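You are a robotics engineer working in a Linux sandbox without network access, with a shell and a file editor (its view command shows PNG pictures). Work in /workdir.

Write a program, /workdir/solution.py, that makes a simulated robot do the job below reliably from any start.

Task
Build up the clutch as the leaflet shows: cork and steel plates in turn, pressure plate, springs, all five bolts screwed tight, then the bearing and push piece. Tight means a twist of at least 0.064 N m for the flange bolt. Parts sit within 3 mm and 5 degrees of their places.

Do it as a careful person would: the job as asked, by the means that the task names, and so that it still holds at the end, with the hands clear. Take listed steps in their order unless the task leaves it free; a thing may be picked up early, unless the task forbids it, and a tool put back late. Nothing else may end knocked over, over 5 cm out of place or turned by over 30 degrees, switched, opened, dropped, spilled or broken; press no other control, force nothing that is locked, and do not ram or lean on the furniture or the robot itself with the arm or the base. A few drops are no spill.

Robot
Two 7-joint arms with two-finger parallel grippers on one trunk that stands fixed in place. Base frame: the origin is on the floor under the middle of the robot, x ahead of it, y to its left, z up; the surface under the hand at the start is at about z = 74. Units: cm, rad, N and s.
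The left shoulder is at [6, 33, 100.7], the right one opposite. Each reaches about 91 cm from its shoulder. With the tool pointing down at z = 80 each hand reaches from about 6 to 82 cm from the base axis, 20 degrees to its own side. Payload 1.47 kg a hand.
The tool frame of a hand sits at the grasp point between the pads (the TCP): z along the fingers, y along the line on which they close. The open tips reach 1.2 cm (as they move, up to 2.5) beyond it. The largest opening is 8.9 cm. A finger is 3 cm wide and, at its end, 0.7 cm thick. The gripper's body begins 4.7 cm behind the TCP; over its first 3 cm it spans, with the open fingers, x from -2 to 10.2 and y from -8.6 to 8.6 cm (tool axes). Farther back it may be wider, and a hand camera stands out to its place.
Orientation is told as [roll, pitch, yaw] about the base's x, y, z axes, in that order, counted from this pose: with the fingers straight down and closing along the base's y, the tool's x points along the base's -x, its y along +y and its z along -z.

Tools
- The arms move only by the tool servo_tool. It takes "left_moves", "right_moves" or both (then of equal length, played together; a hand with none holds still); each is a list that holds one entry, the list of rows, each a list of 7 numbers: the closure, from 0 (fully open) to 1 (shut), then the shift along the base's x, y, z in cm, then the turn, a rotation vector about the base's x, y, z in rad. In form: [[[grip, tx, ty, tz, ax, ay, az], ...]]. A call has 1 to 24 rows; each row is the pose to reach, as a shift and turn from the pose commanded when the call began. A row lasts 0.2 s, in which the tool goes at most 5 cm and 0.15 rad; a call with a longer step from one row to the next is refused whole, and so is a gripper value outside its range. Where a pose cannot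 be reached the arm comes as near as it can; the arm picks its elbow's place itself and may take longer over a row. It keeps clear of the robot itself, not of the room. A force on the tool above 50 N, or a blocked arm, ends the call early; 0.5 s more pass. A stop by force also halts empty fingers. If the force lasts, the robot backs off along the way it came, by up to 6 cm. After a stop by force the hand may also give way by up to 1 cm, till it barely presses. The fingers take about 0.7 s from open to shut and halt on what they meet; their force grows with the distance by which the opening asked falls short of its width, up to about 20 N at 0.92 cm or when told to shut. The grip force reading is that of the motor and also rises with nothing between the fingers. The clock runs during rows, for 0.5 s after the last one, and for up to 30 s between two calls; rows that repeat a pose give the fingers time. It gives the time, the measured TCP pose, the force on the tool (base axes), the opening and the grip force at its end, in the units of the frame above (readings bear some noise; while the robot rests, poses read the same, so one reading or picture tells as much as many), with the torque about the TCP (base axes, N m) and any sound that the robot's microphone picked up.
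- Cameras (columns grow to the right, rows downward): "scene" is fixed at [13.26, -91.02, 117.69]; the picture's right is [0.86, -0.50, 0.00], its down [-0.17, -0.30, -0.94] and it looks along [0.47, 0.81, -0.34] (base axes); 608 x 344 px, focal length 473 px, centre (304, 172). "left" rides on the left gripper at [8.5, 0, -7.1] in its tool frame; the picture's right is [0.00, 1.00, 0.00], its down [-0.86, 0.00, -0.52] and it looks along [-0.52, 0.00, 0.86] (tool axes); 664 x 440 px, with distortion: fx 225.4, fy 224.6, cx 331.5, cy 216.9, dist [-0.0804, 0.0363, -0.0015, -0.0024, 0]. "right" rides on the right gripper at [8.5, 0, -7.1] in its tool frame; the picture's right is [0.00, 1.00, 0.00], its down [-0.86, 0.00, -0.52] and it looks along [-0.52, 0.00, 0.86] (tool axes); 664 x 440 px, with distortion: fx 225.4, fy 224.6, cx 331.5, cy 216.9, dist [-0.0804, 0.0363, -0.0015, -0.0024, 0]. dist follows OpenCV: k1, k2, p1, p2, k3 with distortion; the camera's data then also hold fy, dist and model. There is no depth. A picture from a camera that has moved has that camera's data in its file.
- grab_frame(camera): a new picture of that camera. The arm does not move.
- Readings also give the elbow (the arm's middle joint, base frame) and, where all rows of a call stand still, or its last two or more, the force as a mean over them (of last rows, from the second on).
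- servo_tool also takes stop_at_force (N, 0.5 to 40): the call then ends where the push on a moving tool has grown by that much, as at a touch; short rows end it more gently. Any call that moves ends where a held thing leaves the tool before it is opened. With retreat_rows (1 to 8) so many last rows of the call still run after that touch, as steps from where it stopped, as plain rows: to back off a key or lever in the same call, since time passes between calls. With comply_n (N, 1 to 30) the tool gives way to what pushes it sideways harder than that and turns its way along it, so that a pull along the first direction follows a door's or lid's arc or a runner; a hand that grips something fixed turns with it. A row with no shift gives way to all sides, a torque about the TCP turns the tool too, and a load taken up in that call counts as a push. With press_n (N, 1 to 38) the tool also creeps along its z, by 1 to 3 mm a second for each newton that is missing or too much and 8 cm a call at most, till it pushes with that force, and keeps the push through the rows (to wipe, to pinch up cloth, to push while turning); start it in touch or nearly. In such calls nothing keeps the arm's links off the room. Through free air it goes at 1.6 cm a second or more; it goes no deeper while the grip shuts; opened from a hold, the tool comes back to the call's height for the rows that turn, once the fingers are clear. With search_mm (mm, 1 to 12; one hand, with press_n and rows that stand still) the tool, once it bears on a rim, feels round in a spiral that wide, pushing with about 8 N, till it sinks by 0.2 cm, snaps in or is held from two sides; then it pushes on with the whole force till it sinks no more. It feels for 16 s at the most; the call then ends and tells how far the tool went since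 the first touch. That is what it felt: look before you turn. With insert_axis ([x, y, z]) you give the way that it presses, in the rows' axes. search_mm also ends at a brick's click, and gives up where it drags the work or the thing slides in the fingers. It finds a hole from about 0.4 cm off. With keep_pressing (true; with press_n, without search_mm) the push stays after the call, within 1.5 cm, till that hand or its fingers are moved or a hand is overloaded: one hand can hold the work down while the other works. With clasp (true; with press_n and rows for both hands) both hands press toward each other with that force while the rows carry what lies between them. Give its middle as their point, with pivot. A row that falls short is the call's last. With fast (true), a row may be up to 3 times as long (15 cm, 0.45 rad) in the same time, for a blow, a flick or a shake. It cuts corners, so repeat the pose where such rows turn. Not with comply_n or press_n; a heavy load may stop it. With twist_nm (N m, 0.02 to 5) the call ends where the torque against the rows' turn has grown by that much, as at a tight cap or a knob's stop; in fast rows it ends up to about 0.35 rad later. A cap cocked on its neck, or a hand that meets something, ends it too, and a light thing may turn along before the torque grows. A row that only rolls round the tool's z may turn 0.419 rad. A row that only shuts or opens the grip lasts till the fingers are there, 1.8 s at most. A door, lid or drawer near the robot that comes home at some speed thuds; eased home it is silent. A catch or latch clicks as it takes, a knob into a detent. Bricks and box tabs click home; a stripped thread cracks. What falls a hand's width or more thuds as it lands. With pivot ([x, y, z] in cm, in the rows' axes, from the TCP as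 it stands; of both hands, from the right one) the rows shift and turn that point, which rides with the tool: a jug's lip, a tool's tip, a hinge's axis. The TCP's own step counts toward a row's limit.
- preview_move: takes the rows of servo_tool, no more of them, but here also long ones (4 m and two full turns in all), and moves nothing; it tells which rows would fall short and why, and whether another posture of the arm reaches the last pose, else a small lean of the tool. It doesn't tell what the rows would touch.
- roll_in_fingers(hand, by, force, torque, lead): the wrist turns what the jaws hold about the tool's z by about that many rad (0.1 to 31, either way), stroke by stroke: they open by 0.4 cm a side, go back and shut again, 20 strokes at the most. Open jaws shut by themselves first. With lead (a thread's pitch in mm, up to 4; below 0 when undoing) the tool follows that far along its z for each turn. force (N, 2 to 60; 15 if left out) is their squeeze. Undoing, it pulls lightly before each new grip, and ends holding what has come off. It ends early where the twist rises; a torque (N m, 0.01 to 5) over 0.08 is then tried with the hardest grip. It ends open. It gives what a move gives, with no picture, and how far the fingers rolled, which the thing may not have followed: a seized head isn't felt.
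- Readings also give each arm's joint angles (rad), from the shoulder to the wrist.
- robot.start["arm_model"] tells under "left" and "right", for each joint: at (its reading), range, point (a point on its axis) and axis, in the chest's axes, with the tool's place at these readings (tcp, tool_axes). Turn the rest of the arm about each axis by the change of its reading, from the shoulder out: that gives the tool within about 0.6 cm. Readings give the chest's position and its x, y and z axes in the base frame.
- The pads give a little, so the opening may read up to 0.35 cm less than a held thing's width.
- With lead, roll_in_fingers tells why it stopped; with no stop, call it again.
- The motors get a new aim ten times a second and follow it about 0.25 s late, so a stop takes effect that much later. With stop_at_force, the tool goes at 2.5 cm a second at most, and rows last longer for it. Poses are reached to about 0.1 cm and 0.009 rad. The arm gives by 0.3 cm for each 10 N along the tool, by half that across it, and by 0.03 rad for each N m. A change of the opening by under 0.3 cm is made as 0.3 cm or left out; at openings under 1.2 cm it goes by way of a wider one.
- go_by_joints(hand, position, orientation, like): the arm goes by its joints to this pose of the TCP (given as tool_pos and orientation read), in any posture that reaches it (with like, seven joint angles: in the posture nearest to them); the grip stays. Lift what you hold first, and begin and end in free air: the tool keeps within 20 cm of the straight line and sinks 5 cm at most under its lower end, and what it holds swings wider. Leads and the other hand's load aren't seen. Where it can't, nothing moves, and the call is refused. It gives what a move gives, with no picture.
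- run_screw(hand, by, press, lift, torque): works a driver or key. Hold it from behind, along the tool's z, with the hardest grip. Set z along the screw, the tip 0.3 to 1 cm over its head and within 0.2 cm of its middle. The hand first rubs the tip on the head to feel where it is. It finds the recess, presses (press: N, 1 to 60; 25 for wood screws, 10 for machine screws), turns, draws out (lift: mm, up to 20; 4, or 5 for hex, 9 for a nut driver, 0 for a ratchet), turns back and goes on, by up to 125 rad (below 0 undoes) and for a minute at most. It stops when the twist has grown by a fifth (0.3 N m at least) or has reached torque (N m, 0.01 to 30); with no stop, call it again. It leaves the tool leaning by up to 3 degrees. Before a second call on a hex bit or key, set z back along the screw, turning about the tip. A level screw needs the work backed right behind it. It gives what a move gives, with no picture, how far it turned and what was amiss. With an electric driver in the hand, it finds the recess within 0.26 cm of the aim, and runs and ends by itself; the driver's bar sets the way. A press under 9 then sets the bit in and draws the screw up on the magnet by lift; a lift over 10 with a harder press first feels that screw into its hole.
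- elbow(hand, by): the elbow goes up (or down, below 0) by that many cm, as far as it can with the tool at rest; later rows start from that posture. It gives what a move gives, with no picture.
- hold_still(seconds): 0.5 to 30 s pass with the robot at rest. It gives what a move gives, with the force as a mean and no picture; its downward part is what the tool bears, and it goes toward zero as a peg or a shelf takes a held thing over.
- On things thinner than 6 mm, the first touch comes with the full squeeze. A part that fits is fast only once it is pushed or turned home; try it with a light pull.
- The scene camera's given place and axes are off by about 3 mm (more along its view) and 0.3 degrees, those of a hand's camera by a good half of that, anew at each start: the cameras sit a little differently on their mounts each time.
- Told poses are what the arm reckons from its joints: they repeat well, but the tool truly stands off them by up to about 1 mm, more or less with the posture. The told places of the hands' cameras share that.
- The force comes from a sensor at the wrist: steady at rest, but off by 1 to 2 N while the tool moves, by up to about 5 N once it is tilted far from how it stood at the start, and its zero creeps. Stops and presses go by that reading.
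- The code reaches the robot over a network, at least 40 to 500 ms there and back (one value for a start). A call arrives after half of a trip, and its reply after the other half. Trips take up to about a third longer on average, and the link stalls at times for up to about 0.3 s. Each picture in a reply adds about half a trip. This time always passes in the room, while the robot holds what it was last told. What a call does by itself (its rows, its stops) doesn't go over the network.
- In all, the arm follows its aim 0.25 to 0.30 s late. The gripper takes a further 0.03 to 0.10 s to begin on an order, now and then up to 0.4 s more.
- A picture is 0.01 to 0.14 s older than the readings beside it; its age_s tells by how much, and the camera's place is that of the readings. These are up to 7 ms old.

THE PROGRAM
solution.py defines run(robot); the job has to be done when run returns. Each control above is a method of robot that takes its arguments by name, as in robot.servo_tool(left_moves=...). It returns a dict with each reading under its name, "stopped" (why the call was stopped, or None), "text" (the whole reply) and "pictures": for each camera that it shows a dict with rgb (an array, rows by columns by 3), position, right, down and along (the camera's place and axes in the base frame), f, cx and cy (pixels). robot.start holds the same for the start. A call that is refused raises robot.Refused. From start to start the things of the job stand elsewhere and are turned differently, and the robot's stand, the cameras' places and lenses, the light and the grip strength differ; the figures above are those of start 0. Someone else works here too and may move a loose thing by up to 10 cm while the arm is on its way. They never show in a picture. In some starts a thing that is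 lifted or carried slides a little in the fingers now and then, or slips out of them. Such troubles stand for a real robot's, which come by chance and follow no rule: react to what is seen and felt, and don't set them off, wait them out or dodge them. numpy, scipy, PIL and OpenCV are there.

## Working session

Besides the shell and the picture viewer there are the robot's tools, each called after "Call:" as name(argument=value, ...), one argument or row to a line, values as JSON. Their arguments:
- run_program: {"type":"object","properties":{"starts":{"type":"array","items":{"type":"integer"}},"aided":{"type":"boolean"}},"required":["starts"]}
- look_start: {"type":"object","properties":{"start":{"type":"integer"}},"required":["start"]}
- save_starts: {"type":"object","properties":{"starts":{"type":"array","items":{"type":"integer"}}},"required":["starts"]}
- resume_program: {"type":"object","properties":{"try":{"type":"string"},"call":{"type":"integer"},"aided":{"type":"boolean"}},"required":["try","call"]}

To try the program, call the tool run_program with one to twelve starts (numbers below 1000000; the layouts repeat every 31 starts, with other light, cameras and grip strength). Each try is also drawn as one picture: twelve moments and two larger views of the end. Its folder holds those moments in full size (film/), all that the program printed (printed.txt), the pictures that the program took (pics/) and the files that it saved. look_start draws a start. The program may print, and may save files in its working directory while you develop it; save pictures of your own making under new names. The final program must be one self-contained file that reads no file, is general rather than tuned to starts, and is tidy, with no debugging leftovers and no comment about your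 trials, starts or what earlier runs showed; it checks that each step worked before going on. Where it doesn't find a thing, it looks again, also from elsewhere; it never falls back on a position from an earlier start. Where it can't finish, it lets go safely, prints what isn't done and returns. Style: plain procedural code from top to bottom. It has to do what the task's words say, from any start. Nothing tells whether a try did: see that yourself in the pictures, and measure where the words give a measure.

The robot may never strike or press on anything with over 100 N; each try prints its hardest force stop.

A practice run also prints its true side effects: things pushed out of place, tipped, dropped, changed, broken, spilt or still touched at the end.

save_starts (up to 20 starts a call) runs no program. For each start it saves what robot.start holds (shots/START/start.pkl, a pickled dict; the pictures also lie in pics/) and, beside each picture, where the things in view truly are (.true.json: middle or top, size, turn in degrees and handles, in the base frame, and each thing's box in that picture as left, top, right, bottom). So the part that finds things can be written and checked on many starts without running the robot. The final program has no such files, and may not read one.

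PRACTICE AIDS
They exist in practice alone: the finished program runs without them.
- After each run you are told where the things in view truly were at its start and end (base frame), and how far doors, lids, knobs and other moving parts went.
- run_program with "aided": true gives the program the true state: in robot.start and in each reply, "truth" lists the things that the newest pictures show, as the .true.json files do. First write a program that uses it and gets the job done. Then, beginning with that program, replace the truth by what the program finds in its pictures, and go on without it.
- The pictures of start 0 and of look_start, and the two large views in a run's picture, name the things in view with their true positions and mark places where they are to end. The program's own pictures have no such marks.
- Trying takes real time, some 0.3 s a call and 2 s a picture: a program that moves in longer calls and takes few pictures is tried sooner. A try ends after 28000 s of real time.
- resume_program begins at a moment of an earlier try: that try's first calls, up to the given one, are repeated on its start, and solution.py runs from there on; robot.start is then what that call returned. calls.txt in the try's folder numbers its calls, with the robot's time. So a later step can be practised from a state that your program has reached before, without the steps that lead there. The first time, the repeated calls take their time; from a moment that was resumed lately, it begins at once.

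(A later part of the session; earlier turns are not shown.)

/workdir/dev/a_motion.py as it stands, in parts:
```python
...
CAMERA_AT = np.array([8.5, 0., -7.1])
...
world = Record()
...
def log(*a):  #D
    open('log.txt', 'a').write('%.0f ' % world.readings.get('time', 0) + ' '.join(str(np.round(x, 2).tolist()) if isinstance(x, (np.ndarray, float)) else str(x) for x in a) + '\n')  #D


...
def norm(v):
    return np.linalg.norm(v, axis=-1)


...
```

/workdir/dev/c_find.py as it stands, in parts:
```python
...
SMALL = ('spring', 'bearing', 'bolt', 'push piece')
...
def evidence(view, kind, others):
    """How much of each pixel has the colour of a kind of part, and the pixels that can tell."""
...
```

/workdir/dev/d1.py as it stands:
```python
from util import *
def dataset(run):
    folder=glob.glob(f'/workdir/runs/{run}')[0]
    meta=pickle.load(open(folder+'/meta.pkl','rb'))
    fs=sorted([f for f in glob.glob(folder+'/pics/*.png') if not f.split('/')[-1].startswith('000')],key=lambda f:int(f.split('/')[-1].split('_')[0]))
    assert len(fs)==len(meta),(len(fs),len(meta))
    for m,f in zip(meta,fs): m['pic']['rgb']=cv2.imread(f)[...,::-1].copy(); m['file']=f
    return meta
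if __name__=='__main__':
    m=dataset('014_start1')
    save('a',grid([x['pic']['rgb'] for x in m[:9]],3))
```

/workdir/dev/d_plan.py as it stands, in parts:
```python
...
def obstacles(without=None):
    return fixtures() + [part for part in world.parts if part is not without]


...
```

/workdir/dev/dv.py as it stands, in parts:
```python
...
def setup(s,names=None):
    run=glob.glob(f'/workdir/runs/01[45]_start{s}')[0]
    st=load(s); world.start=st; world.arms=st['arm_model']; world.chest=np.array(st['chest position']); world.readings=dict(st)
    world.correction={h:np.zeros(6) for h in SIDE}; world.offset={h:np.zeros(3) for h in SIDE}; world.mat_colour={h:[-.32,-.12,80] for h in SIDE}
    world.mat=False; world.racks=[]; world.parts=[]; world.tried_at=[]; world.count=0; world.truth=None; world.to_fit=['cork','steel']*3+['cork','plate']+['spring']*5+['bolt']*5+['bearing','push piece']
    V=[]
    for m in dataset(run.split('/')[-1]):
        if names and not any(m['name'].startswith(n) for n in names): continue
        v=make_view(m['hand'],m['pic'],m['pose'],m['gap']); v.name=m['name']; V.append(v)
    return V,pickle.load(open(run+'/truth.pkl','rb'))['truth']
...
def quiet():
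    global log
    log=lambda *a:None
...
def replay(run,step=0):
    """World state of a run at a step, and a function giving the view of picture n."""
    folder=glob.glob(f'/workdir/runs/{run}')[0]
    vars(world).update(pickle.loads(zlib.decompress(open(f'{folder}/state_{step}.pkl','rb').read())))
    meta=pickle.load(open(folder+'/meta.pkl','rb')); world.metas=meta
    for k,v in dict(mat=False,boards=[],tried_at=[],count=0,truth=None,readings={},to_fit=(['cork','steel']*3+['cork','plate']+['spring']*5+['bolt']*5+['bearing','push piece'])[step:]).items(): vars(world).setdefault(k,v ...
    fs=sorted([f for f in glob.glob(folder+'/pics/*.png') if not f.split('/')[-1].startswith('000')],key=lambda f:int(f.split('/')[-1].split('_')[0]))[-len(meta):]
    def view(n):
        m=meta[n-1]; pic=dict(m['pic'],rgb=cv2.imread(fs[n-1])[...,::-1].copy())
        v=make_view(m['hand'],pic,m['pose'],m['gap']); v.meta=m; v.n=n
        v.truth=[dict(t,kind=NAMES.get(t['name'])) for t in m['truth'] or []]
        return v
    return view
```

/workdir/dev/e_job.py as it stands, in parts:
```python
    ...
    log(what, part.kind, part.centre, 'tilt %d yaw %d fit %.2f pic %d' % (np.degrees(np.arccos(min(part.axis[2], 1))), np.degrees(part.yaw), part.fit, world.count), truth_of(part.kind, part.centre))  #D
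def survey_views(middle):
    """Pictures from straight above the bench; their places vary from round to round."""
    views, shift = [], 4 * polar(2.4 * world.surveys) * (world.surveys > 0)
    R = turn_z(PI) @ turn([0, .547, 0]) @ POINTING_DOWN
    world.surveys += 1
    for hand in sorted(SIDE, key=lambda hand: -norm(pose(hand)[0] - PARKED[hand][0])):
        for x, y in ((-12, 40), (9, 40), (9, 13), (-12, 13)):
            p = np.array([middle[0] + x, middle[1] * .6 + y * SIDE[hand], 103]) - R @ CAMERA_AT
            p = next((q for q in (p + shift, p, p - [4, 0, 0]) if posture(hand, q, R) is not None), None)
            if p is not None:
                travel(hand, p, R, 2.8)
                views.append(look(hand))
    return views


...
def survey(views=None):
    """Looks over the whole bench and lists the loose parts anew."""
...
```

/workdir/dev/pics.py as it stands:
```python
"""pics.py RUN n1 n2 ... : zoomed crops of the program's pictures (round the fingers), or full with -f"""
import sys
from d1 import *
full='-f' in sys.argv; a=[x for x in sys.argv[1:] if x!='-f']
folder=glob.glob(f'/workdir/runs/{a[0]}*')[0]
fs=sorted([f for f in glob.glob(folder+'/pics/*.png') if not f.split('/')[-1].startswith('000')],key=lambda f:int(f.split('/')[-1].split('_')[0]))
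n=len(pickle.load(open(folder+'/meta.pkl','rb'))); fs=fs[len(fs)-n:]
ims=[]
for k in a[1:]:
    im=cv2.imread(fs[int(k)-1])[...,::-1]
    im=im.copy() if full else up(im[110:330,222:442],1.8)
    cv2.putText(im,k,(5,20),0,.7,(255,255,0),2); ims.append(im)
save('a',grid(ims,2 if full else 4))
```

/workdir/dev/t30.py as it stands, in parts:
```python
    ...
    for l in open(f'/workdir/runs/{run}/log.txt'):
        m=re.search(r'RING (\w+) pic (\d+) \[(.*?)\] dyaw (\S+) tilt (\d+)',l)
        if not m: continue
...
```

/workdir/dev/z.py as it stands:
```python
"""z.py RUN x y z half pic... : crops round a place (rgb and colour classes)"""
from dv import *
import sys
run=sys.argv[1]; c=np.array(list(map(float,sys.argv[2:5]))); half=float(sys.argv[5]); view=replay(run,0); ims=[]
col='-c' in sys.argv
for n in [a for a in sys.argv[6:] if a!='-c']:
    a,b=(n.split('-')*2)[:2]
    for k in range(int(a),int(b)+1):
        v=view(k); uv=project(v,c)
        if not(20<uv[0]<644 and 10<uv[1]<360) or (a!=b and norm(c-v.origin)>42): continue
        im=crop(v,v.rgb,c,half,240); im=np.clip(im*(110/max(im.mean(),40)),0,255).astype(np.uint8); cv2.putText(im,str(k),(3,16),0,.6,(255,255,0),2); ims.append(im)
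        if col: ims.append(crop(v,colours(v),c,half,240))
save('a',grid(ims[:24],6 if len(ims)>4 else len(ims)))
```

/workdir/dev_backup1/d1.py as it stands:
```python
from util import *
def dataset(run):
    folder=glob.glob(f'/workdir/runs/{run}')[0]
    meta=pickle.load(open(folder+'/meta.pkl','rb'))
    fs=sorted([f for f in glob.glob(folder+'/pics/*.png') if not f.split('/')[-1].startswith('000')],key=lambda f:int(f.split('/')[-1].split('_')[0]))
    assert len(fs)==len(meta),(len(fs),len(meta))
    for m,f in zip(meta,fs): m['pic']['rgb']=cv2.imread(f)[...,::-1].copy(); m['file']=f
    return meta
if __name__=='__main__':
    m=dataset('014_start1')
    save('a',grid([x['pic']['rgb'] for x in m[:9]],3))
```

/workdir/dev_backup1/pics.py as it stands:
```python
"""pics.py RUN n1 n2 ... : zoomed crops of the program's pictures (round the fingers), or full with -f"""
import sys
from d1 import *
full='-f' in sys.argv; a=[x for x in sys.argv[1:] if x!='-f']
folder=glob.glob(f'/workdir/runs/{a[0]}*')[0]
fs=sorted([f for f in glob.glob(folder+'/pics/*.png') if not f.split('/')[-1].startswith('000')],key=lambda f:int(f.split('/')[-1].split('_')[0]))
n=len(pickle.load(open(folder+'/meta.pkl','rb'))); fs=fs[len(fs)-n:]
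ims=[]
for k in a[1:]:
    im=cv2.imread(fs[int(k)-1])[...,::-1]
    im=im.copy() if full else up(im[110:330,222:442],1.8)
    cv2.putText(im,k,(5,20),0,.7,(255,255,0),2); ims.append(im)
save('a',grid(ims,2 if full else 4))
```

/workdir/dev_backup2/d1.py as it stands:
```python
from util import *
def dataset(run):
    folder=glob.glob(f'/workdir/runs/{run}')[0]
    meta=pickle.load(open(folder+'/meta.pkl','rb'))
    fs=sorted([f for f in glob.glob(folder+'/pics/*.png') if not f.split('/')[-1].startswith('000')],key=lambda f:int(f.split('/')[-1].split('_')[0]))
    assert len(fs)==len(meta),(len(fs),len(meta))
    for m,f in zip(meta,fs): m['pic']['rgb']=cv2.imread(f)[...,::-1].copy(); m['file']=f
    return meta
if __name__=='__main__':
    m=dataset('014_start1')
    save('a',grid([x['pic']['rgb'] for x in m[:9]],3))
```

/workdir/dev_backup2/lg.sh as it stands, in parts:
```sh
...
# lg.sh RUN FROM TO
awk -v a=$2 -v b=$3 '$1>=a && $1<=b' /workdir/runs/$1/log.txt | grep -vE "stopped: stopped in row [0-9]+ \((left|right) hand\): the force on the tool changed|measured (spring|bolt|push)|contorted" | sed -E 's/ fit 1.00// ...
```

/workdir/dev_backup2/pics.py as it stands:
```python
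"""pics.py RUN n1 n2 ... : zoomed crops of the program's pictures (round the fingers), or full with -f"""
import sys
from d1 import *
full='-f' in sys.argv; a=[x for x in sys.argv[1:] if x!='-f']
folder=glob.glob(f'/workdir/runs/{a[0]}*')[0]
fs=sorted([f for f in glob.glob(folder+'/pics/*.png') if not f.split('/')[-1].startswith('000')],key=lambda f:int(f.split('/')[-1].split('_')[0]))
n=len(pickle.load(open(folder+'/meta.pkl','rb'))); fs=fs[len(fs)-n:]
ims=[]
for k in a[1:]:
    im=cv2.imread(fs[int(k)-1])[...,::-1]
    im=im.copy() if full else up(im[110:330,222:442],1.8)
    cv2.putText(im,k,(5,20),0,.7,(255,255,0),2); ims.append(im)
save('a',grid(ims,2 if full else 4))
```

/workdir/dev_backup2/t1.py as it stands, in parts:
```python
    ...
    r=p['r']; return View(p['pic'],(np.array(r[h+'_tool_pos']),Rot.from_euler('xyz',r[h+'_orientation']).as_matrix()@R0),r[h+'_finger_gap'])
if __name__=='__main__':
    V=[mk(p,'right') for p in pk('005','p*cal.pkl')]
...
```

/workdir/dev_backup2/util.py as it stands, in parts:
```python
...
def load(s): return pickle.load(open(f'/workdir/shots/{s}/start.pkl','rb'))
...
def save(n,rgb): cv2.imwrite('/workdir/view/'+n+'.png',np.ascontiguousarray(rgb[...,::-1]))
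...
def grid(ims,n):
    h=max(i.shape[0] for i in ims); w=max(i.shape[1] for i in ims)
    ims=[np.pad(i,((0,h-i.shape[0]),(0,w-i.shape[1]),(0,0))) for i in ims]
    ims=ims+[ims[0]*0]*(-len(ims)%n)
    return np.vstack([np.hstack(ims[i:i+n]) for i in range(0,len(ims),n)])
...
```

```bash
cd /workdir/dev; cat > st.py <<'E'
"""st.py RUNPREFIX kind : one line per pick of that kind"""
import sys,glob,re
kind=sys.argv[2]
for f in sorted(glob.glob(f'/workdir/runs/{sys.argv[1]}*/log.txt')):
    cur=None; out=[]; last=None
    for l in open(f):
        w=l.split()
        if len(w)<2: continue
        m=re.search(r' (hover|seen) ([a-z ]+) \[(.*?)\] tilt (\d+) .*fit (\S+)',l)
        if m: last=m
        if w[1]=='grip':
            cur=[f.split('/')[-2][9:],w[0],w[2][0],w[3],'t'+last[4],'z'+last[3].split(',')[2].strip(),'ln'+w[5],'r'+w[11]] if last[2]==kind else None
            if cur: out.append(cur)
        elif cur is not None:
            if w[1]=='shut': cur.append('g'+w[5])
            elif w[1]=='expected': e=eval(re.search(r'\[.*?\]',l)[0]); et=int(re.search(r'tilt (\d+)',l)[1])
            elif w[1]=='measured':
                p=eval(re.search(r'\[.*?\]',l)[0]); cur.append('m%.2f/%d/%s'%(sum((a-b)**2 for a,b in zip(p,e))**.5,int(re.search(r'tilt (\d+)',l)[1])-et,re.search(r'fit (\S+)',l)[1][1:]))
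            elif w[1]=='pass': cur.append('P'+l.split('gap ')[1].split()[0])
            elif w[1]=='rim' and len(w)==3: cur.append('rim'+w[2])
            elif w[1]=='feel': cur.append('f'+l.split('depth ')[1].split()[0])
            elif w[1]=='thread': cur.append('th'+l.split('depth ')[1].split()[0])
            elif w[1]=='top': cur.append('top'+w[-1][:-1])
            elif w[1]=='set': cur.append('REST'); cur=None
            elif w[1]=='SETBACK': cur.append('!!'+' '.join(w[3:])); cur=None
            elif w[1]=='==': cur=None
    for c in out: print(' '.join(c)[:170])
E
python st.py 021 bolt
```

```text
0 797 r fit t0 z75.5 ln0.00 r0.00 g1.4 m0.08/0/.83 rim-0.06 f0.38 top0.49 top-0.09
0 1058 r pass t107 z74.99 ln0.30 r0.00 g0.55 m0.28/-8/.81 P1.25 m0.25/1/.78 rim0.25 f0.0 f0.04 f0.13 f0.02 f0.38 top0.52 top-0.08
0 1332 r pass t107 z74.9 ln0.10 r0.00 g0.55 m0.21/-5/.78 P1.25 m0.05/0/.71 rim0.04 f0.39 top0.52 top-0.07
0 1561 l pass t107 z75.01 ln0.00 r0.10 g0.55 m0.35/-8/.78 P1.25 m0.29/2/.79 rim0.16 f-0.1 f-0.12 f-0.08 f-0.08 f-0.08 f-0.06 f0.31 top0.54 top-0.07
0 1833 r fit t0 z75.5 ln0.00 r0.00 g1.2 m0.01/2/.82 rim0.02 f0.39 top0.5 top-0.1
10 608 l fit t0 z75.5 ln0.00 r0.00 g1.2 m0.05/0/.64 rim-0.11 f0.01 f0.36 top0.56 top-0.05
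10 820 l fit t0 z75.5 ln0.00 r0.00 g1.2 m0.03/4/.62 rim-0.04 f0.04 f0.02 f0.02 f0.4 top0.55 top-0.03
10 1037 l fit t0 z75.5 ln0.00 r0.00 g1.2 m0.07/0/.71 rim0.04 f0.35 top0.56 top-0.05
10 1274 r rough t108 z74.95 ln0.00 r0.39 g1.77 REST
10 1296 r pass t106 z74.94 ln0.00 r0.00 g0.57 m0.22/-4/.80 P1.23 m0.07/4/.71 rim0.02 f0.41 top0.57 top-0.06
10 1517 r rough t107 z74.98 ln0.10 r0.00 g1.8 REST
10 1543 r pass t107 z74.97 ln0.00 r0.00 g0.57 m0.12/1/.78 P1.2 m0.02/3/.69 rim0.05 f0.41 top0.56 top-0.03
14 768 l fit t0 z75.5 ln0.20 r0.00 g1.41 REST
16 652 r fit t0 z75.5 ln0.10 r0.00 g1.31 m0.12/3/.78 rim-0.11 f0.35 top0.53 top-0.09
16 847 r fit t0 z75.5 ln0.00 r0.00 g1.31 m0.02/1/.82 rim-0.03 f0.39 top0.53 top-0.07
16 1045 r fit t0 z75.5 ln0.00 r0.00 g1.31 m0.03/2/.81 rim-0.03 f0.38 top0.53 top-0.07
16 1239 r rough t54 z74.89 ln0.10 r0.06 g1.76 REST
16 1272 l pass t107 z74.89 ln0.00 r0.00 g0.56 m0.01/-1/.83 P1.24 m0.10/0/.79 rim-0.21 f0.38 top0.53 top-0.08
16 1498 r rough t106 z74.87 ln0.00 r0.00 g1.84 REST
16 1529 l pass t107 z74.89 ln0.00 r0.00 g0.56 m0.30/-10/.78 P1.24 m0.03/0/.77 rim-0.14 f0.37 top0.52 top-0.08
17 804 r fit t0 z75.5 ln0.00 r0.00 g1.4 m0.10/0/.81 rim-0.06 f0.37 top0.53 top-0.05
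17 998 r pass t107 z74.95 ln0.00 r0.00 g0.56 m0.21/-5/.76 P1.24 m0.11/0/.71 rim0.08 f0.05 f0.03 f0.41 top0.46 top-0.14
17 1240 l pass t107 z74.9 ln0.00 r0.00 g0.56 m0.33/-9/.79 P1.24 m0.21/2/.80 rim-0.0 f0.26 top0.54 top-0.06
17 1474 r pass t108 z74.94 ln0.00 r0.00 g0.56 m0.34/-10/.77 P1.2 m0.18/1/.77 rim0.16 f0.05 f0.04 f0.03 f0.11 f0.04 f0.04 f0.44 top0.48 top-0.14
17 1776 r rough t107 z75.01 ln0.80 r0.00 g1.76 REST
17 1815 l pass t107 z74.89 ln0.00 r0.00 g0.56 m0.11/-3/.77 P1.2 m0.04/0/.79 rim-0.12 f0.35 top0.55 top-0.06
21 1146 r fit t0 z75.5 ln0.00 r0.00 g1.2 m0.17/0/.78 rim0.01 f0.36 top0.52 top-0.07
21 1365 r fit t53 z74.8 ln0.40 r0.00 g1.25 m0.75/15/.71 rim0.02 f0.52 top-0.63 !!bolt is not in its seat
21 1461 r rough t179 z75.22 ln0.20 r0.59 g0.57 REST
21 1506 r pass t107 z75.0 ln0.00 r0.00 g0.57 m0.30/-5/.77 P1.25 m0.20/0/.78 rim0.11 f0.22 f0.38 top0.54 top-0.06
21 1729 l pass t107 z74.93 ln0.10 r0.00 g0.57 m0.29/-8/.78 P1.25 m0.17/0/.82 rim0.1 f0.03 f0.02 f0.39 top0.51 top-0.09
21 1993 l pass t107 z74.89 ln0.10 r0.00 g0.57 m0.11/2/.79 P1.25 m0.10/2/.81 rim0.02 f0.35 top0.49 top-0.08
21 2239 r rough t107 z75.0 ln0.40 r0.08 g2.31 REST
21 2283 l pass t107 z74.92 ln0.00 r0.00 g0.57 m0.20/-3/.77 P1.25 m0.09/1/.80 rim0.03 f0.39 top0.49 top-0.07
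23 710 r fit t0 z75.5 ln0.00 r0.00 g1.31 m0.12/0/.83 rim-0.08 f0.34 top0.57 top-0.01
23 909 r fit t0 z75.5 ln0.00 r0.00 g1.31 m0.07/0/.84 rim-0.08 f0.37 top0.57 top-0.03
23 1106 r fit t0 z75.5 ln0.00 r0.00 g1.2 m0.21/1/.81 rim-0.04 f0.35 top0.59 top-0.02
23 1349 r pass t107 z74.9 ln0.20 r0.13 g1.6 !!grip on the bolt failed
23 1404 r pass t108 z74.94 ln0.00 r0.16 g0.56 m0.32/-8/.79 P1.25 m0.11/0/.80 rim-0.15 f-0.39 f-0.38 f-0.01 !!bolt slipped out
23 1550 r pass t107 z74.94 ln0.00 r0.00 g0.56 m0.34/-8/.80 P1.25 m0.21/0/.78 rim0.2 f0.01 f0.01 f0.01 f0.02 f-0.01 f0.04 f0.01 f0.0 f0.03 f0.02 m0.02/4/.68 rim0.2 f0.0 f0
23 1939 l pass t106 z74.89 ln0.00 r0.00 g0.56 m0.12/-4/.76 P1.25 m0.15/0/.82 rim-0.09 f0.37 top0.58 top-0.03
24 657 r fit t0 z75.5 ln0.00 r0.00 g1.2 m0.29/5/.79 rim-0.08 f0.03 f0.02 f0.43 top0.45 top-0.13
24 888 l fit t0 z75.5 ln0.00 r0.00 g1.4 m0.06/0/.72 rim-0.06 f0.38 top0.52 top-0.09
24 1136 l rough t108 z74.98 ln0.00 r0.36 g3.08 !!grip on the bolt failed
24 1187 l pass t107 z74.89 ln0.00 r0.00 g0.56 m0.24/-7/.77 P1.29 m0.09/0/.80 rim0.02 f0.02 f0.03 f0.01 f0.02 f0.41 top0.47 top-0.11
24 1428 r fit t0 z75.5 ln0.00 r0.00 g1.32 m0.36/0/.83 rim-0.03 f0.4 top0.45 top-0.13
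24 1666 l rough t107 z74.99 ln0.30 r0.55 g1.71 REST
24 1695 l pass t107 z74.92 ln0.00 r0.00 g0.56 m0.07/-1/.75 P1.23 m0.04/1/.82 rim-0.06 f0.37 top0.48 top-0.14
3 709 r fit t0 z75.5 ln0.00 r0.00 g1.33 m0.15/0/.80 rim-0.05 f0.38 top0.59 top-0.03
3 902 r fit t0 z75.5 ln0.00 r0.00 g1.33 m0.03/1/.79 rim-0.09 f0.39 top0.62 top0.0
3 1096 r fit t0 z75.5 ln0.00 r0.00 g1.33 m0.07/0/.77 rim-0.05 f0.37 top0.58 top-0.04
3 1299 r fit t0 z75.5 ln0.00 r0.00 g1.19 m0.23/1/.75 rim-0.09 f-0.01 f-0.01 f-0.01 f0.37 top0.58 top-0.01
3 1572 r pass t107 z75.0 ln0.20 r0.00 g0.58 m0.26/-7/.74 P1.22 m0.19/14/.68 rim0.07 f0.15 f0.5 top0.51 top-0.09
4 955 r fit t0 z75.5 ln0.00 r0.00 g1.21 m0.08/1/.82 rim-0.09 f0.37 top0.63 top0.01
4 1156 l fit t0 z75.5 ln0.00 r0.00 g1.21 m0.07/4/.65 rim-0.01 f0.37 top0.48 top-0.14
4 1358 r pass t107 z74.97 ln0.00 r0.00 g0.55 m0.22/-7/.83 P1.23 m0.07/0/.74 rim-0.14 f0.04 f0.38 top0.48 top-0.13
4 1624 r rough t108 z75.02 ln0.00 r0.32 g1.76 REST
4 1652 r pass t106 z75.04 ln0.00 r0.00 g0.55 m0.28/-8/.82 P1.23 m0.16/1/.76 rim-0.04 f0.03 f0.03 f0.39 top0.48 top-0.11
4 1892 r pass t108 z75.01 ln0.00 r0.00 g0.55 m0.15/-3/.82 P1.23 m0.12/0/.77 rim-0.05 f0.36 top0.46 top-0.13
6 771 r fit t0 z75.5 ln0.00 r0.00 g1.21 m0.07/1/.81 rim-0.07 f0.38 top0.52 top-0.02
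6 983 l fit t0 z75.5 ln0.00 r0.00 g1.21 m0.08/4/.70 rim-0.01 f0.37 top0.5 top-0.1
6 1190 l fit t0 z75.5 ln0.00 r0.00 g1.21 m0.11/5/.71 rim-0.01 f0.36 top0.49 top-0.09
6 1436 r fit t50 z74.87 ln0.40 r0.00 g1.36 m0.12/2/.82 rim0.07 f0.33 top0.56 top-0.05
7 727 l fit t0 z75.5 ln0.00 r0.00 g1.19 m0.19/2/.61 rim-0.05 f0.39 top0.54 top-0.04
7 934 l fit t0 z75.5 ln0.00 r0.00 g1.19 m0.32/4/.69 rim-0.16 f-0.01 f0.35 top0.54 top-0.06
7 1136 l fit t53 z74.85 ln0.40 r0.00 g1.36 m0.16/5/.69 rim0.09 f0.0 f0.06 f0.1 f0.03 f0.12 f0.03 f0.07 f0.03 f0.18 f0.05 m0.61/1/.61 rim0.08 f0.0 f0.05 f0.04 f0.15 f0.06 
7 1427 r rough t108 z74.95 ln0.00 r0.39 g1.77 REST
7 1460 r pass t107 z74.95 ln0.00 r0.00 g0.55 m0.19/2/.79 P1.19 m0.06/2/.71 rim0.07 f0.38 top0.53 top-0.06
7 1682 r pass t107 z74.9 ln0.00 r0.00 g0.55 m0.22/-6/.79 P1.25 m0.10/0/.73 rim0.09 f-0.01 f0.4 top0.53 top-0.06
7 2086 r rough t108 z74.98 ln0.20 r0.48 g1.71 REST
7 2115 r pass t106 z75.0 ln0.00 r0.00 g0.55 m0.18/0/.79 P1.25 m0.03/2/.71 rim0.11 f0.4 top0.53 top-0.06
```

```bash
cd /workdir/dev; cat > t32.py <<'E'
from dv import *
import re
rows=[]
for f in sorted(glob.glob('/workdir/runs/021*/log.txt')):
    meta=pickle.load(open(f.replace('log.txt','meta.pkl'),'rb')); use=None
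    for l in open(f):
        w=l.split()
        if len(w)<3: continue
        if w[1]=='grip': use=w[3]; pokes=[]; bolt=False
        if w[1]=='expected': e=np.array(eval(re.search(r'\[.*?\]',l)[0])); bolt=w[2]=='bolt'
        if w[1]=='measured': m=np.array(eval(re.search(r'\[.*?\]',l)[0])); n=int(re.search(r'pic (\d+)',l)[1]); fit=float(re.search(r'fit (\S+)',l)[1]); tilt=int(re.search(r'tilt (\d+)',l)[1]); pokes=[]
        if w[1]=='posts': posts_=l.split('] ')[1].strip()
        if w[1]=='rim' and len(w)==3: rim=float(w[2])
        if w[1]=='feel' and bolt:
            o=np.array(eval(re.search(r'\[.*?\]',l)[0])); d=float(l.split('depth ')[1].split()[0]); pokes.append(o)
            if d>.25:
                M=meta[n-1]; R=M['pose'][1]; h=M['held']; dm=(m-e)@R*(fit>.62)
                c=h['centre']+dm; sight=c+[0,0,1.1]-CAMERA_AT
                corr=sight/sight[2]*rim   # tool shift (tool axes, approx)
                true=np.array([c[0]-corr[0]*-1*-1-o[0],c[1]-o[1],c[2]+rim])
                print(f.split('/')[-2][9:],n,M['hand'][0],use,'nom',h['centre'][[0,2]],'dm',dm,'tilt',tilt,'rim %.2f'%rim,'hit',o,len(pokes),'posts',posts_)
E
python t32.py | grep pass | cut -c1-150
```

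```text
0 114 l pass nom [-0.01  2.82] dm [ 0.25 -0.03  0.03] tilt 1 rim 0.25 hit [ 0.21 -0.05] 5 posts [-0.02, -0.02, 0.0]
0 120 l pass nom [0.04 2.9 ] dm [ 0.05 -0.    0.01] tilt 0 rim 0.04 hit [0.05 0.  ] 1 posts [0.0, -0.05, 0.0]
0 126 r pass nom [0.05 2.81] dm [0.29 0.03 0.04] tilt 2 rim 0.16 hit [ 0.35 -0.01] 7 posts [-0.01, -0.01, 0.0]
10 119 l pass nom [0.04 2.83] dm [ 0.07 -0.03  0.01] tilt 4 rim 0.02 hit [ 0.02 -0.02] 1 posts [0.04, -0.05, 0.0]
10 128 l pass nom [0.06 2.85] dm [ 0.02 -0.01  0.01] tilt 3 rim 0.05 hit [0.11 0.  ] 1 posts [0.0, 0.0, 0.0]
16 109 r pass nom [0.13 2.81] dm [-0.1  -0.01  0.  ] tilt 0 rim -0.21 hit [0.08 0.08] 1 posts [-0.02, -0.02, 0.0]
16 118 r pass nom [-0.04  2.84] dm [ 0.   -0.03 -0.  ] tilt 0 rim -0.14 hit [0.03 0.1 ] 1 posts [0.0, 0.0, 0.0]
17 114 l pass nom [-0.04  2.86] dm [0.11 0.   0.02] tilt 0 rim 0.08 hit [0.02 0.01] 3 posts [-0.02, -0.04, 0.0]
17 120 r pass nom [-0.02  2.9 ] dm [0.2  0.02 0.03] tilt 2 rim -0.00 hit [ 0.09 -0.  ] 1 posts [0.02, 0.0, 0.0]
17 126 l pass nom [0.01 2.88] dm [ 0.18 -0.01  0.02] tilt 1 rim 0.16 hit [0.07 0.01] 7 posts [-0.01, -0.05, 0.0]
17 143 r pass nom [-0.01  2.85] dm [0.04 0.   0.01] tilt 0 rim -0.12 hit [0.1  0.04] 1 posts [0.0, 0.0, 0.0]
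21 186 l pass nom [0.07 2.84] dm [0.2  0.   0.02] tilt 0 rim 0.11 hit [0.14 0.01] 2 posts [-0.01, 0.02, 0.0]
21 192 r pass nom [-0.01  2.87] dm [0.16 0.02 0.02] tilt 0 rim 0.10 hit [ 0.12 -0.02] 3 posts [-0.01, -0.01, 0.0]
21 198 r pass nom [0.1  2.85] dm [0.09 0.   0.02] tilt 2 rim 0.02 hit [ 0.04 -0.02] 1 posts [0.03, 0.01, 0.0]
21 207 r pass nom [0.07 2.86] dm [0.09 0.01 0.02] tilt 1 rim 0.03 hit [ 0.09 -0.04] 1 posts [0.0, 0.0, 0.0]
23 151 l pass nom [0.19 2.87] dm [-0.01 -0.02  0.01] tilt 4 rim 0.20 hit [0.12 0.01] 9 posts [-0.02, -0.03, 0.0]
23 165 r pass nom [0.01 2.88] dm [ 0.15 -0.02  0.03] tilt 0 rim -0.09 hit [0.07 0.07] 1 posts [0.0, 0.0, 0.0]
24 119 r pass nom [-0.   2.8] dm [0.09 0.02 0.02] tilt 0 rim 0.02 hit [ 0.09 -0.05] 5 posts [-0.05, -0.06, 0.0]
24 141 r pass nom [0.01 2.77] dm [0.03 0.01 0.02] tilt 1 rim -0.06 hit [0.02 0.02] 1 posts [0.0, 0.0, 0.0]
3 141 l pass nom [-0.01  2.85] dm [-0.18 -0.04 -0.04] tilt 14 rim 0.07 hit [ 0.02 -0.05] 2 posts [0.0, 0.0, 0.0]
4 156 l pass nom [-0.01  2.94] dm [ 0.07 -0.01  0.01] tilt 0 rim -0.14 hit [ 0.1  -0.01] 2 posts [0.05, 0.02, 0.0]
4 173 l pass nom [-0.02  2.81] dm [0.16 0.01 0.02] tilt 1 rim -0.04 hit [ 0.1  -0.02] 3 posts [0.04, 0.02, 0.0]
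4 179 l pass nom [0.04 2.88] dm [ 0.11 -0.    0.02] tilt 0 rim -0.05 hit [ 0.09 -0.04] 1 posts [0.0, 0.0, 0.0]
7 128 l pass nom [0.03 2.84] dm [ 0.06 -0.01  0.01] tilt 2 rim 0.07 hit [0.03 0.  ] 1 posts [0.0, 0.02, 0.0]
7 134 l pass nom [-0.01  2.9 ] dm [ 0.1  -0.01  0.01] tilt 0 rim 0.09 hit [0.04 0.01] 2 posts [0.03, 0.01, 0.0]
7 176 l pass nom [0.01 2.82] dm [ 0.03 -0.01  0.  ] tilt 2 rim 0.11 hit [-0.  0.] 1 posts [0.0, 0.0, 0.0]
```

```bash
cd /workdir; L() { awk -v a=$2 -v b=$3 '$1>=a && $1<=b' runs/$1/log.txt | grep -v "the force on the tool changed" | sed -E 's/, / /g; s/ +/ /g; s/ fit 1.00//' | cut -c1-150; echo; }; L 021_start23 1566 1740; cd dev; python pics.py 021_start23 127 128 129 147 148 149 150 151
```

```text
1567 contorted left [0.74 -1.02 -0.76 2.44 -0.63 1.57 -1.27] [-0.39 -0.64 -0.0 2.59 0.0 1.18 -1.93]
1576 pass short 0.0 [-0.03 0.08 -0.02] gap 1.25 [-0.1 1.6 0.4]
1585 expected bolt [49.32 -8.82 86.51] tilt 0 yaw 140 pic 149 
1585 measured bolt [49.48 -8.95 86.49] tilt 0 yaw 140 fit 0.78 pic 149 
1587 posts [3 4] [-0.02 -0.01 0.0]
1587 seat left [54.14 -16.55 86.17] entry 86.62 lean 0.01 q7 0.1
1592 rim 0.2
1597 feel [0.04 0.02] depth 0.01 [0.1 -1.0 0.5]
1604 feel [-0.1 0.03] depth 0.01 [-0.3 -0.6 1.1]
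1611 feel [0.02 -0.06] depth 0.01 [-0.1 -0.5 0.8]
1618 feel [0.2 0.0] depth 0.02 [-0.3 -0.9 0.9]
1624 feel [-0.07 -0.07] depth -0.01 [-0.1 -0.8 1.0]
1631 feel [-0.01 0.14] depth 0.04 [-0.3 -0.9 1.3]
1638 feel [-0.23 -0.01] depth 0.01 [-0.2 -0.7 0.4]
1642 feel [0.22 -0.13] depth 0.0 [-0.7 -0.6 0.5]
1648 feel [0.16 0.18] depth 0.03 [-0.9 -0.6 0.8]
1656 feel [-0.11 0.12] depth 0.02 [-0.2 -0.6 0.6]
1659 expected bolt [49.27 -21.1 86.6] tilt 0 yaw 140 pic 151 
1659 measured bolt [49.28 -21.08 86.59] tilt 4 yaw 140 fit 0.68 pic 151 
1662 posts [3 4] [-0.02 -0.03 0.0]
1662 seat left [53.96 -16.45 86.16] entry 86.61 lean 0.06 q7 0.1
1667 rim 0.2
1674 feel [0.04 0.06] depth 0.0 [-0.5 -1.2 0.5]
1681 feel [0.04 -0.02] depth 0.03 [-0.1 -0.6 5.6]
1688 feel [-0.09 0.06] depth 0.02 [0.2 -1.5 0.8]
1695 feel [0.18 0.04] depth 0.02 [0.1 -0.8 0.8]
1702 feel [-0.04 -0.09] depth 0.0 [0.0 -0.9 0.8]
1707 feel [0.14 -0.03] depth 0.0 [0.2 -0.9 1.0]
1714 feel [-0.13 -0.08] depth -0.02 [-0.2 -1.1 1.0]
1721 feel [0.14 -0.24] depth -0.02 [0.4 -1.1 0.6]
1727 feel [0.12 0.01] depth 0.33 [2.2 -0.3 -0.7]
1735 top bolt [-0.03 -0.04 0.49]
```

View /workdir/view/a.png

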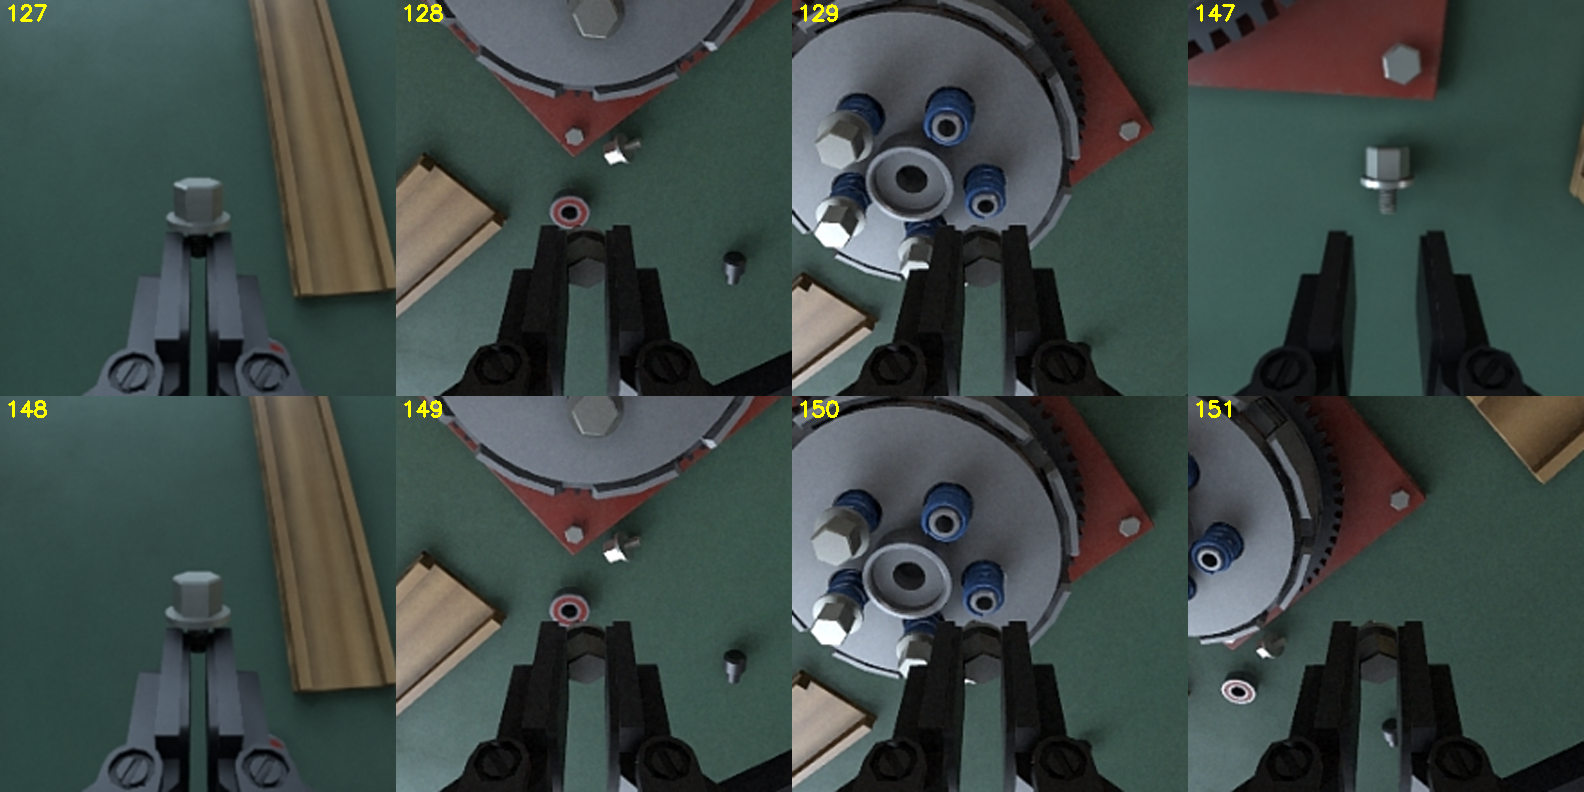

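```bash
cd /workdir
cd dev; cat > sv.py <<'E'
from dv import *
import re
def surveys(pattern):
    out=[]
    for folder in sorted(glob.glob(f'/workdir/runs/{pattern}')):
        run=folder.split('/')[-1]; meta=pickle.load(open(folder+'/meta.pkl','rb'))
        steps=[(float(l.split()[0]),int(l.split()[3])) for l in open(folder+'/log.txt') if '== STEP' in l]
        groups=[]
        for n,m in enumerate(meta,1):
            if m['name']=='survey_views':
                if groups and groups[-1][-1]==n-1 and len(groups[-1])<8: groups[-1].append(n)
                else: groups.append([n])
        for g in groups:
            t=meta[g[0]-1]['time']; step=max([s for a,s in steps if a<=t+.5],default=0)
            if len(g)>5: out.append((run,step,g))
    return out
def load_survey(run,step,g):
    for k in ('mat','boards','to_fit'): vars(world).pop(k,None)
    view=replay(run,step); V=[view(n) for n in g]; T=[]
    world.to_fit=(['cork','steel']*3+['cork','plate']+['spring']*5+['bolt']*5+['bearing','push piece'])[step:]
    for v in V:
        for t in v.truth:
            if t['kind'] in SMALL and all(norm(np.array(t['centre'])-u['centre'])>.5 for u in T): T.append(t)
    return V,T
if __name__=='__main__':
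    S=surveys('021*'); print(len(S)); print([(r[9:],s,g[0]) for r,s,g in S])
E
python sv.py; cat > t33.py <<'E'
from sv import *
import sys
quiet(); ims=[]
run,first=sys.argv[1],int(sys.argv[2])
r,s,g=[x for x in surveys(run) if x[2][0]>=first][0]; V,T=load_survey(r,s,g); survey(V)
print([(p.kind,p.centre.round(1).tolist(),round(p.fit,2)) for p in world.parts if p.kind in SMALL])
for k in map(int,sys.argv[3:]):
    v=V[k]; im,mask=evidence(v,'bolt',[o for o in obstacles() if o.kind not in SMALL or o in world.fitted])
    e=np.dstack([im*mask,im*mask,np.maximum(im*mask,(1-mask)*120)]).astype(np.uint8)
    ims+=[v.rgb[:370],e[:370]]
save('a',grid(ims,2))
E
python t33.py 021_start7 125 1 2 6
```

```text
120
[('0', 0, 1), ('0', 8, 48), ('0', 13, 90), ('0', 14, 103), ('10', 0, 1), ('10', 7, 43), ('10', 8, 52), ('10', 16, 105), ('10', 19, 137), ('14', 3, 23), ('14', 4, 36), ('14', 8, 62), ('14', 12, 98), ('14', 12, 111), ('14', 12, 120), ('14', 12, 128), ('14', 12, 137), ('14', 12, 146), ('14', 12, 154), ('14', 12, 163), ('14', 12, 173), ('14', 12, 185), ('16', 0, 1), ('16', 8, 43), ('16', 18, 122), ('17', 0, 1), ('17', 0, 12), ('17', 4, 36), ('17', 8, 61), ('17', 17, 130), ('17', 18, 147), ('17', 18, 156), ('17', 18, 171), ('17', 18, 180), ('17', 18, 188), ('17', 18, 197), ('17', 18, 211), ('17', 18, 220), ('17', 18, 228), ('21', 0, 1), ('21', 1, 15), ('21', 2, 25), ('21', 3, 35), ('21', 4, 46), ('21', 4, 55), ('21', 4, 66), ('21', 4, 80), ('21', 5, 90), ('21', 6, 101), ('21', 7, 111), ('21', 7, 118), ('21', 8, 128), ('21', 14, 172), ('21', 18, 211), ('21', 18, 220), ('21', 19, 233), ('23', 0, 1), ('23', 8, 48), ('23', 16, 107), ('23', 16, 117), ('23', 16, 130), ('23', 16, 138), ('23', 17, 155), ('23', 18, 169), ('24', 0, 1), ('24', 8, 42), ('24', 15, 99), ('24', 15, 109), ('24',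 17, 128), ('3', 0, 1), ('3', 4, 28), ('3', 5, 38), ('3', 6, 50), ('3', 7, 61), ('3', 8, 70), ('3', 17, 131), ('4', 0, 1), ('4', 1, 15), ('4', 2, 25), ('4', 2, 32), ('4', 4, 47), ('4', 5, 59), ('4', 6, 73), ('4', 7, 83), ('4', 8, 92), ('4', 12, 126), ('4', 16, 160), ('4', 18, 184), ('4', 18, 192), ('4', 18, 200), ('4', 18, 210), ('6', 0, 1), ('6', 2, 19), ('6', 3, 29), ('6', 4, 39), ('6', 5, 50), ('6', 7, 64), ('6', 8, 74), ('6', 16, 129), ('6', 17, 142), ('6', 17, 151), ('6', 17, 159), ('6', 17, 167), ('6', 17, 175), ('6', 17, 183), ('6', 17, 193), ('6', 17, 201), ('6', 17, 210), ('6', 17, 219), ('6', 17, 227), ('7', 0, 1), ('7', 8, 42), ('7', 10, 62), ('7', 15, 114), ('7', 17, 138), ('7', 17, 146), ('7', 17, 155), ('7', 17, 163), ('7', 19, 188), ('7', 19, 197)]
[('bearing', [77.0, -6.1, 75.9], 0.81), ('push piece', [59.3, -9.3, 75.2], 0.59), ('push piece', [64.3, -8.8, 75.1], 0.74), ('bolt', [86.0, 21.1, 76.2], 0.64), ('bearing', [86.9, -21.6, 76.5], 0.6), ('bearing', [81.1, -18.7, 76.7], 0.75), ('bearing', [80.6, 17.8, 77.4], 0.75)]Traceback (most recent call last):
  File "/workdir/dev/t33.py", line 8, in <module>
    v=V[k]; im,mask=evidence(v,'bolt',[o for o in obstacles() if o.kind not in SMALL or o in world.fitted])
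                                                                                        ^^^^^^^^^^^^^^^^^
ValueError: The truth value of an array with more than one element is ambiguous. Use a.any() or a.all()
```

View /workdir/view/a.png

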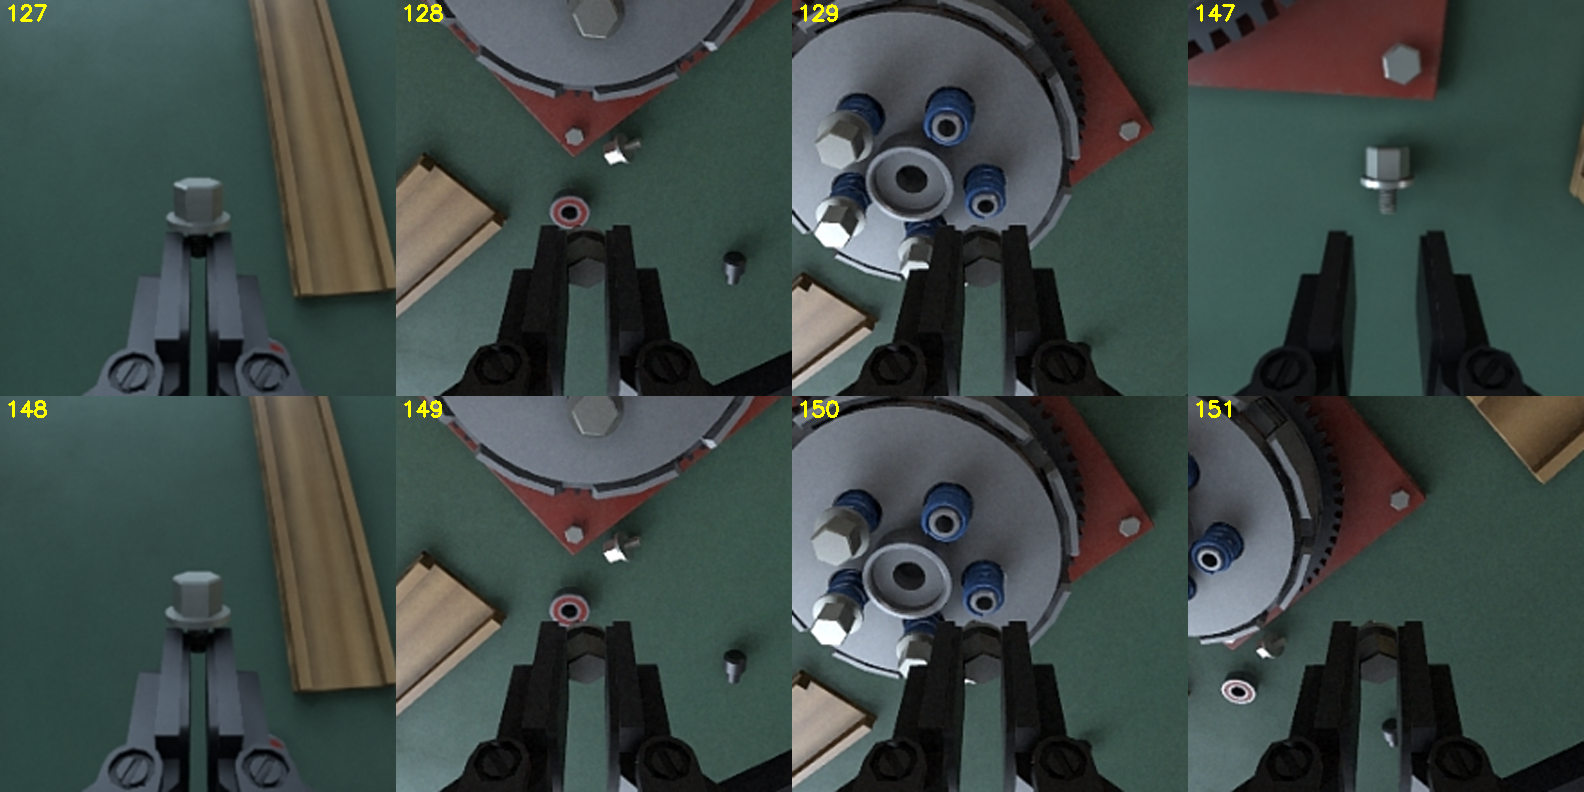

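```bash
cd /workdir/dev; sed -i 's/\[o for o in obstacles() if o.kind not in SMALL or o in world.fitted\]/fixtures()+[o for o in world.parts if o.kind not in SMALL]/' t33.py; python t33.py 021_start7 138 1 2 6
```

```text
[('bearing', [77.0, -6.1, 75.9], 0.81), ('push piece', [59.3, -9.3, 75.2], 0.59), ('push piece', [64.3, -8.8, 75.1], 0.74), ('bolt', [86.0, 21.1, 76.2], 0.64), ('bearing', [86.9, -21.6, 76.5], 0.6), ('bearing', [81.1, -18.7, 76.7], 0.75), ('bearing', [80.6, 17.8, 77.4], 0.75)]Traceback (most recent call last):
  File "/workdir/dev/t33.py", line 8, in <module>
    v=V[k]; im,mask=evidence(v,'bolt',fixtures()+[o for o in world.parts if o.kind not in SMALL])
      ~^^^
IndexError: list index out of range
```

View /workdir/view/a.png

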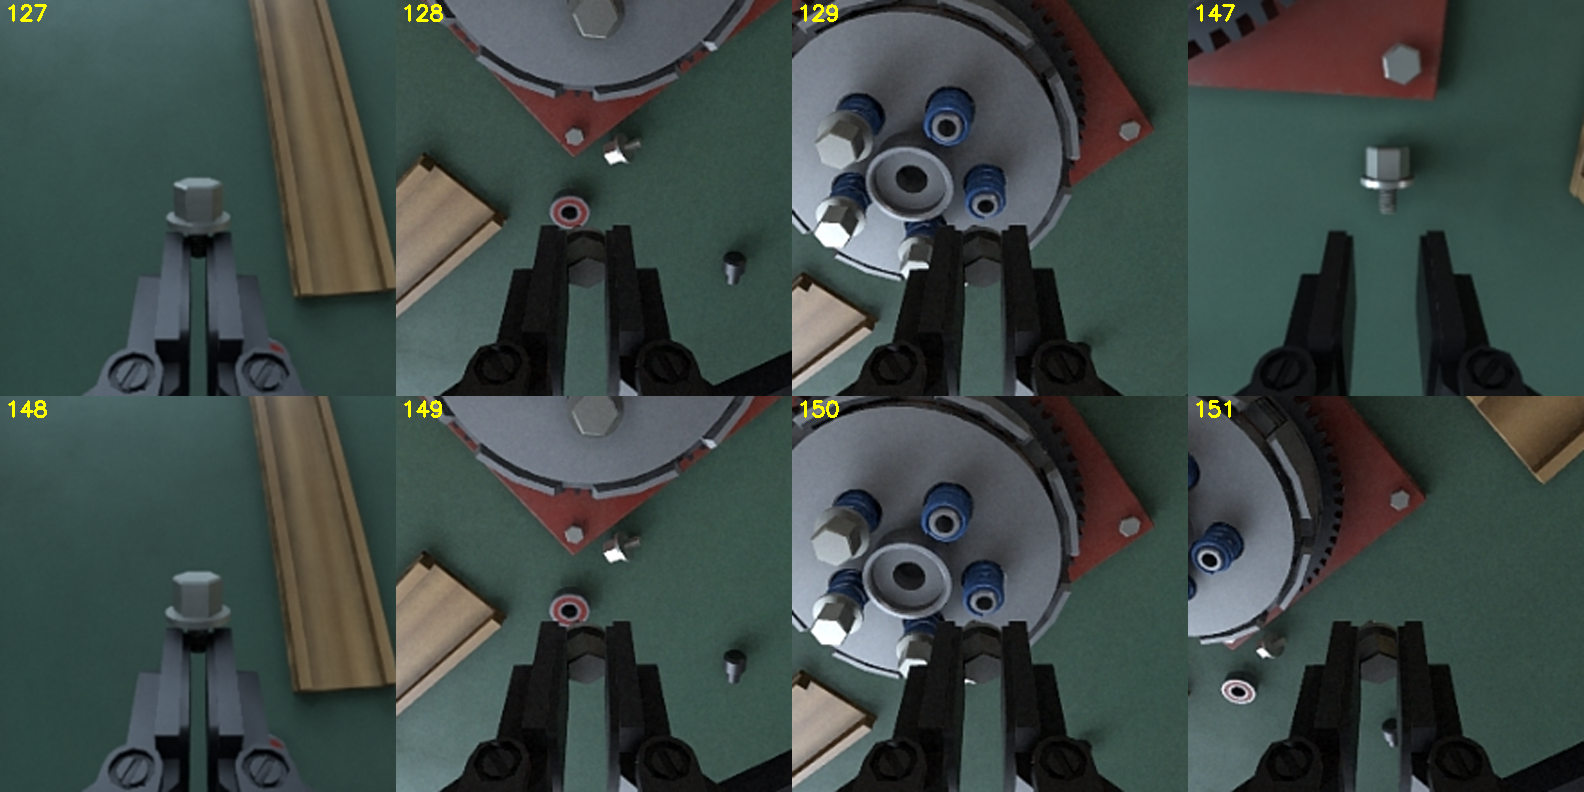

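```bash
cd /workdir/dev; rm ../view/a.png; python t33.py 021_start7 138 0 1 4 && python - <<'E'
from sv import *
for r,s,g in surveys('021*'):
    if s==8:
        meta=pickle.load(open(f'/workdir/runs/{r}/meta.pkl','rb')); print(r,[tuple(np.round(meta[n-1]['pic']['position'][:2]).astype(int).tolist()) for n in g])
E
```

```text
[('bearing', [77.0, -6.1, 75.9], 0.81), ('push piece', [59.3, -9.3, 75.2], 0.59), ('push piece', [64.3, -8.8, 75.1], 0.74), ('bolt', [86.0, 21.1, 76.2], 0.64), ('bearing', [86.9, -21.6, 76.5], 0.6), ('bearing', [81.1, -18.7, 76.7], 0.75), ('bearing', [80.6, 17.8, 77.4], 0.75)]
021_start0 [(63, -37), (62, -11), (41, -10), (63, 43), (62, 16), (44, 13)]
021_start10 [(66, -44), (66, -17), (45, -17), (66, 36), (66, 9), (45, 9)]
021_start14 [(47, -43), (68, -43), (68, -16), (47, -16), (68, 37), (68, 10), (47, 10)]
021_start16 [(46, -46), (68, -46), (68, -19), (47, -19), (50, 31), (68, 34), (67, 7), (47, 7)]
021_start17 [(47, -43), (68, -43), (68, -16), (47, -16), (68, 37), (68, 10), (47, 10)]
021_start21 [(41, -51), (62, -51), (62, -24), (62, 29), (62, 2), (41, 2)]
021_start23 [(45, -49), (63, -46), (63, -19), (63, 34), (63, 7), (42, 7)]
021_start24 [(63, -40), (63, -13), (42, -13), (63, 40), (63, 13), (42, 13)]
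021_start3 [(48, -48), (69, -48), (69, -21), (48, -21), (69, 32), (69, 5), (48, 5)]
021_start4 [(69, -39), (69, -12), (48, -12), (48, 41), (69, 41), (69, 14), (48, 14)]
021_start6 [(64, -36), (64, -9), (43, -9), (64, 44), (64, 17), (43, 17)]
021_start7 [(62, -37), (62, -10), (41, -10), (62, 43), (63, 16), (44, 13)]
```

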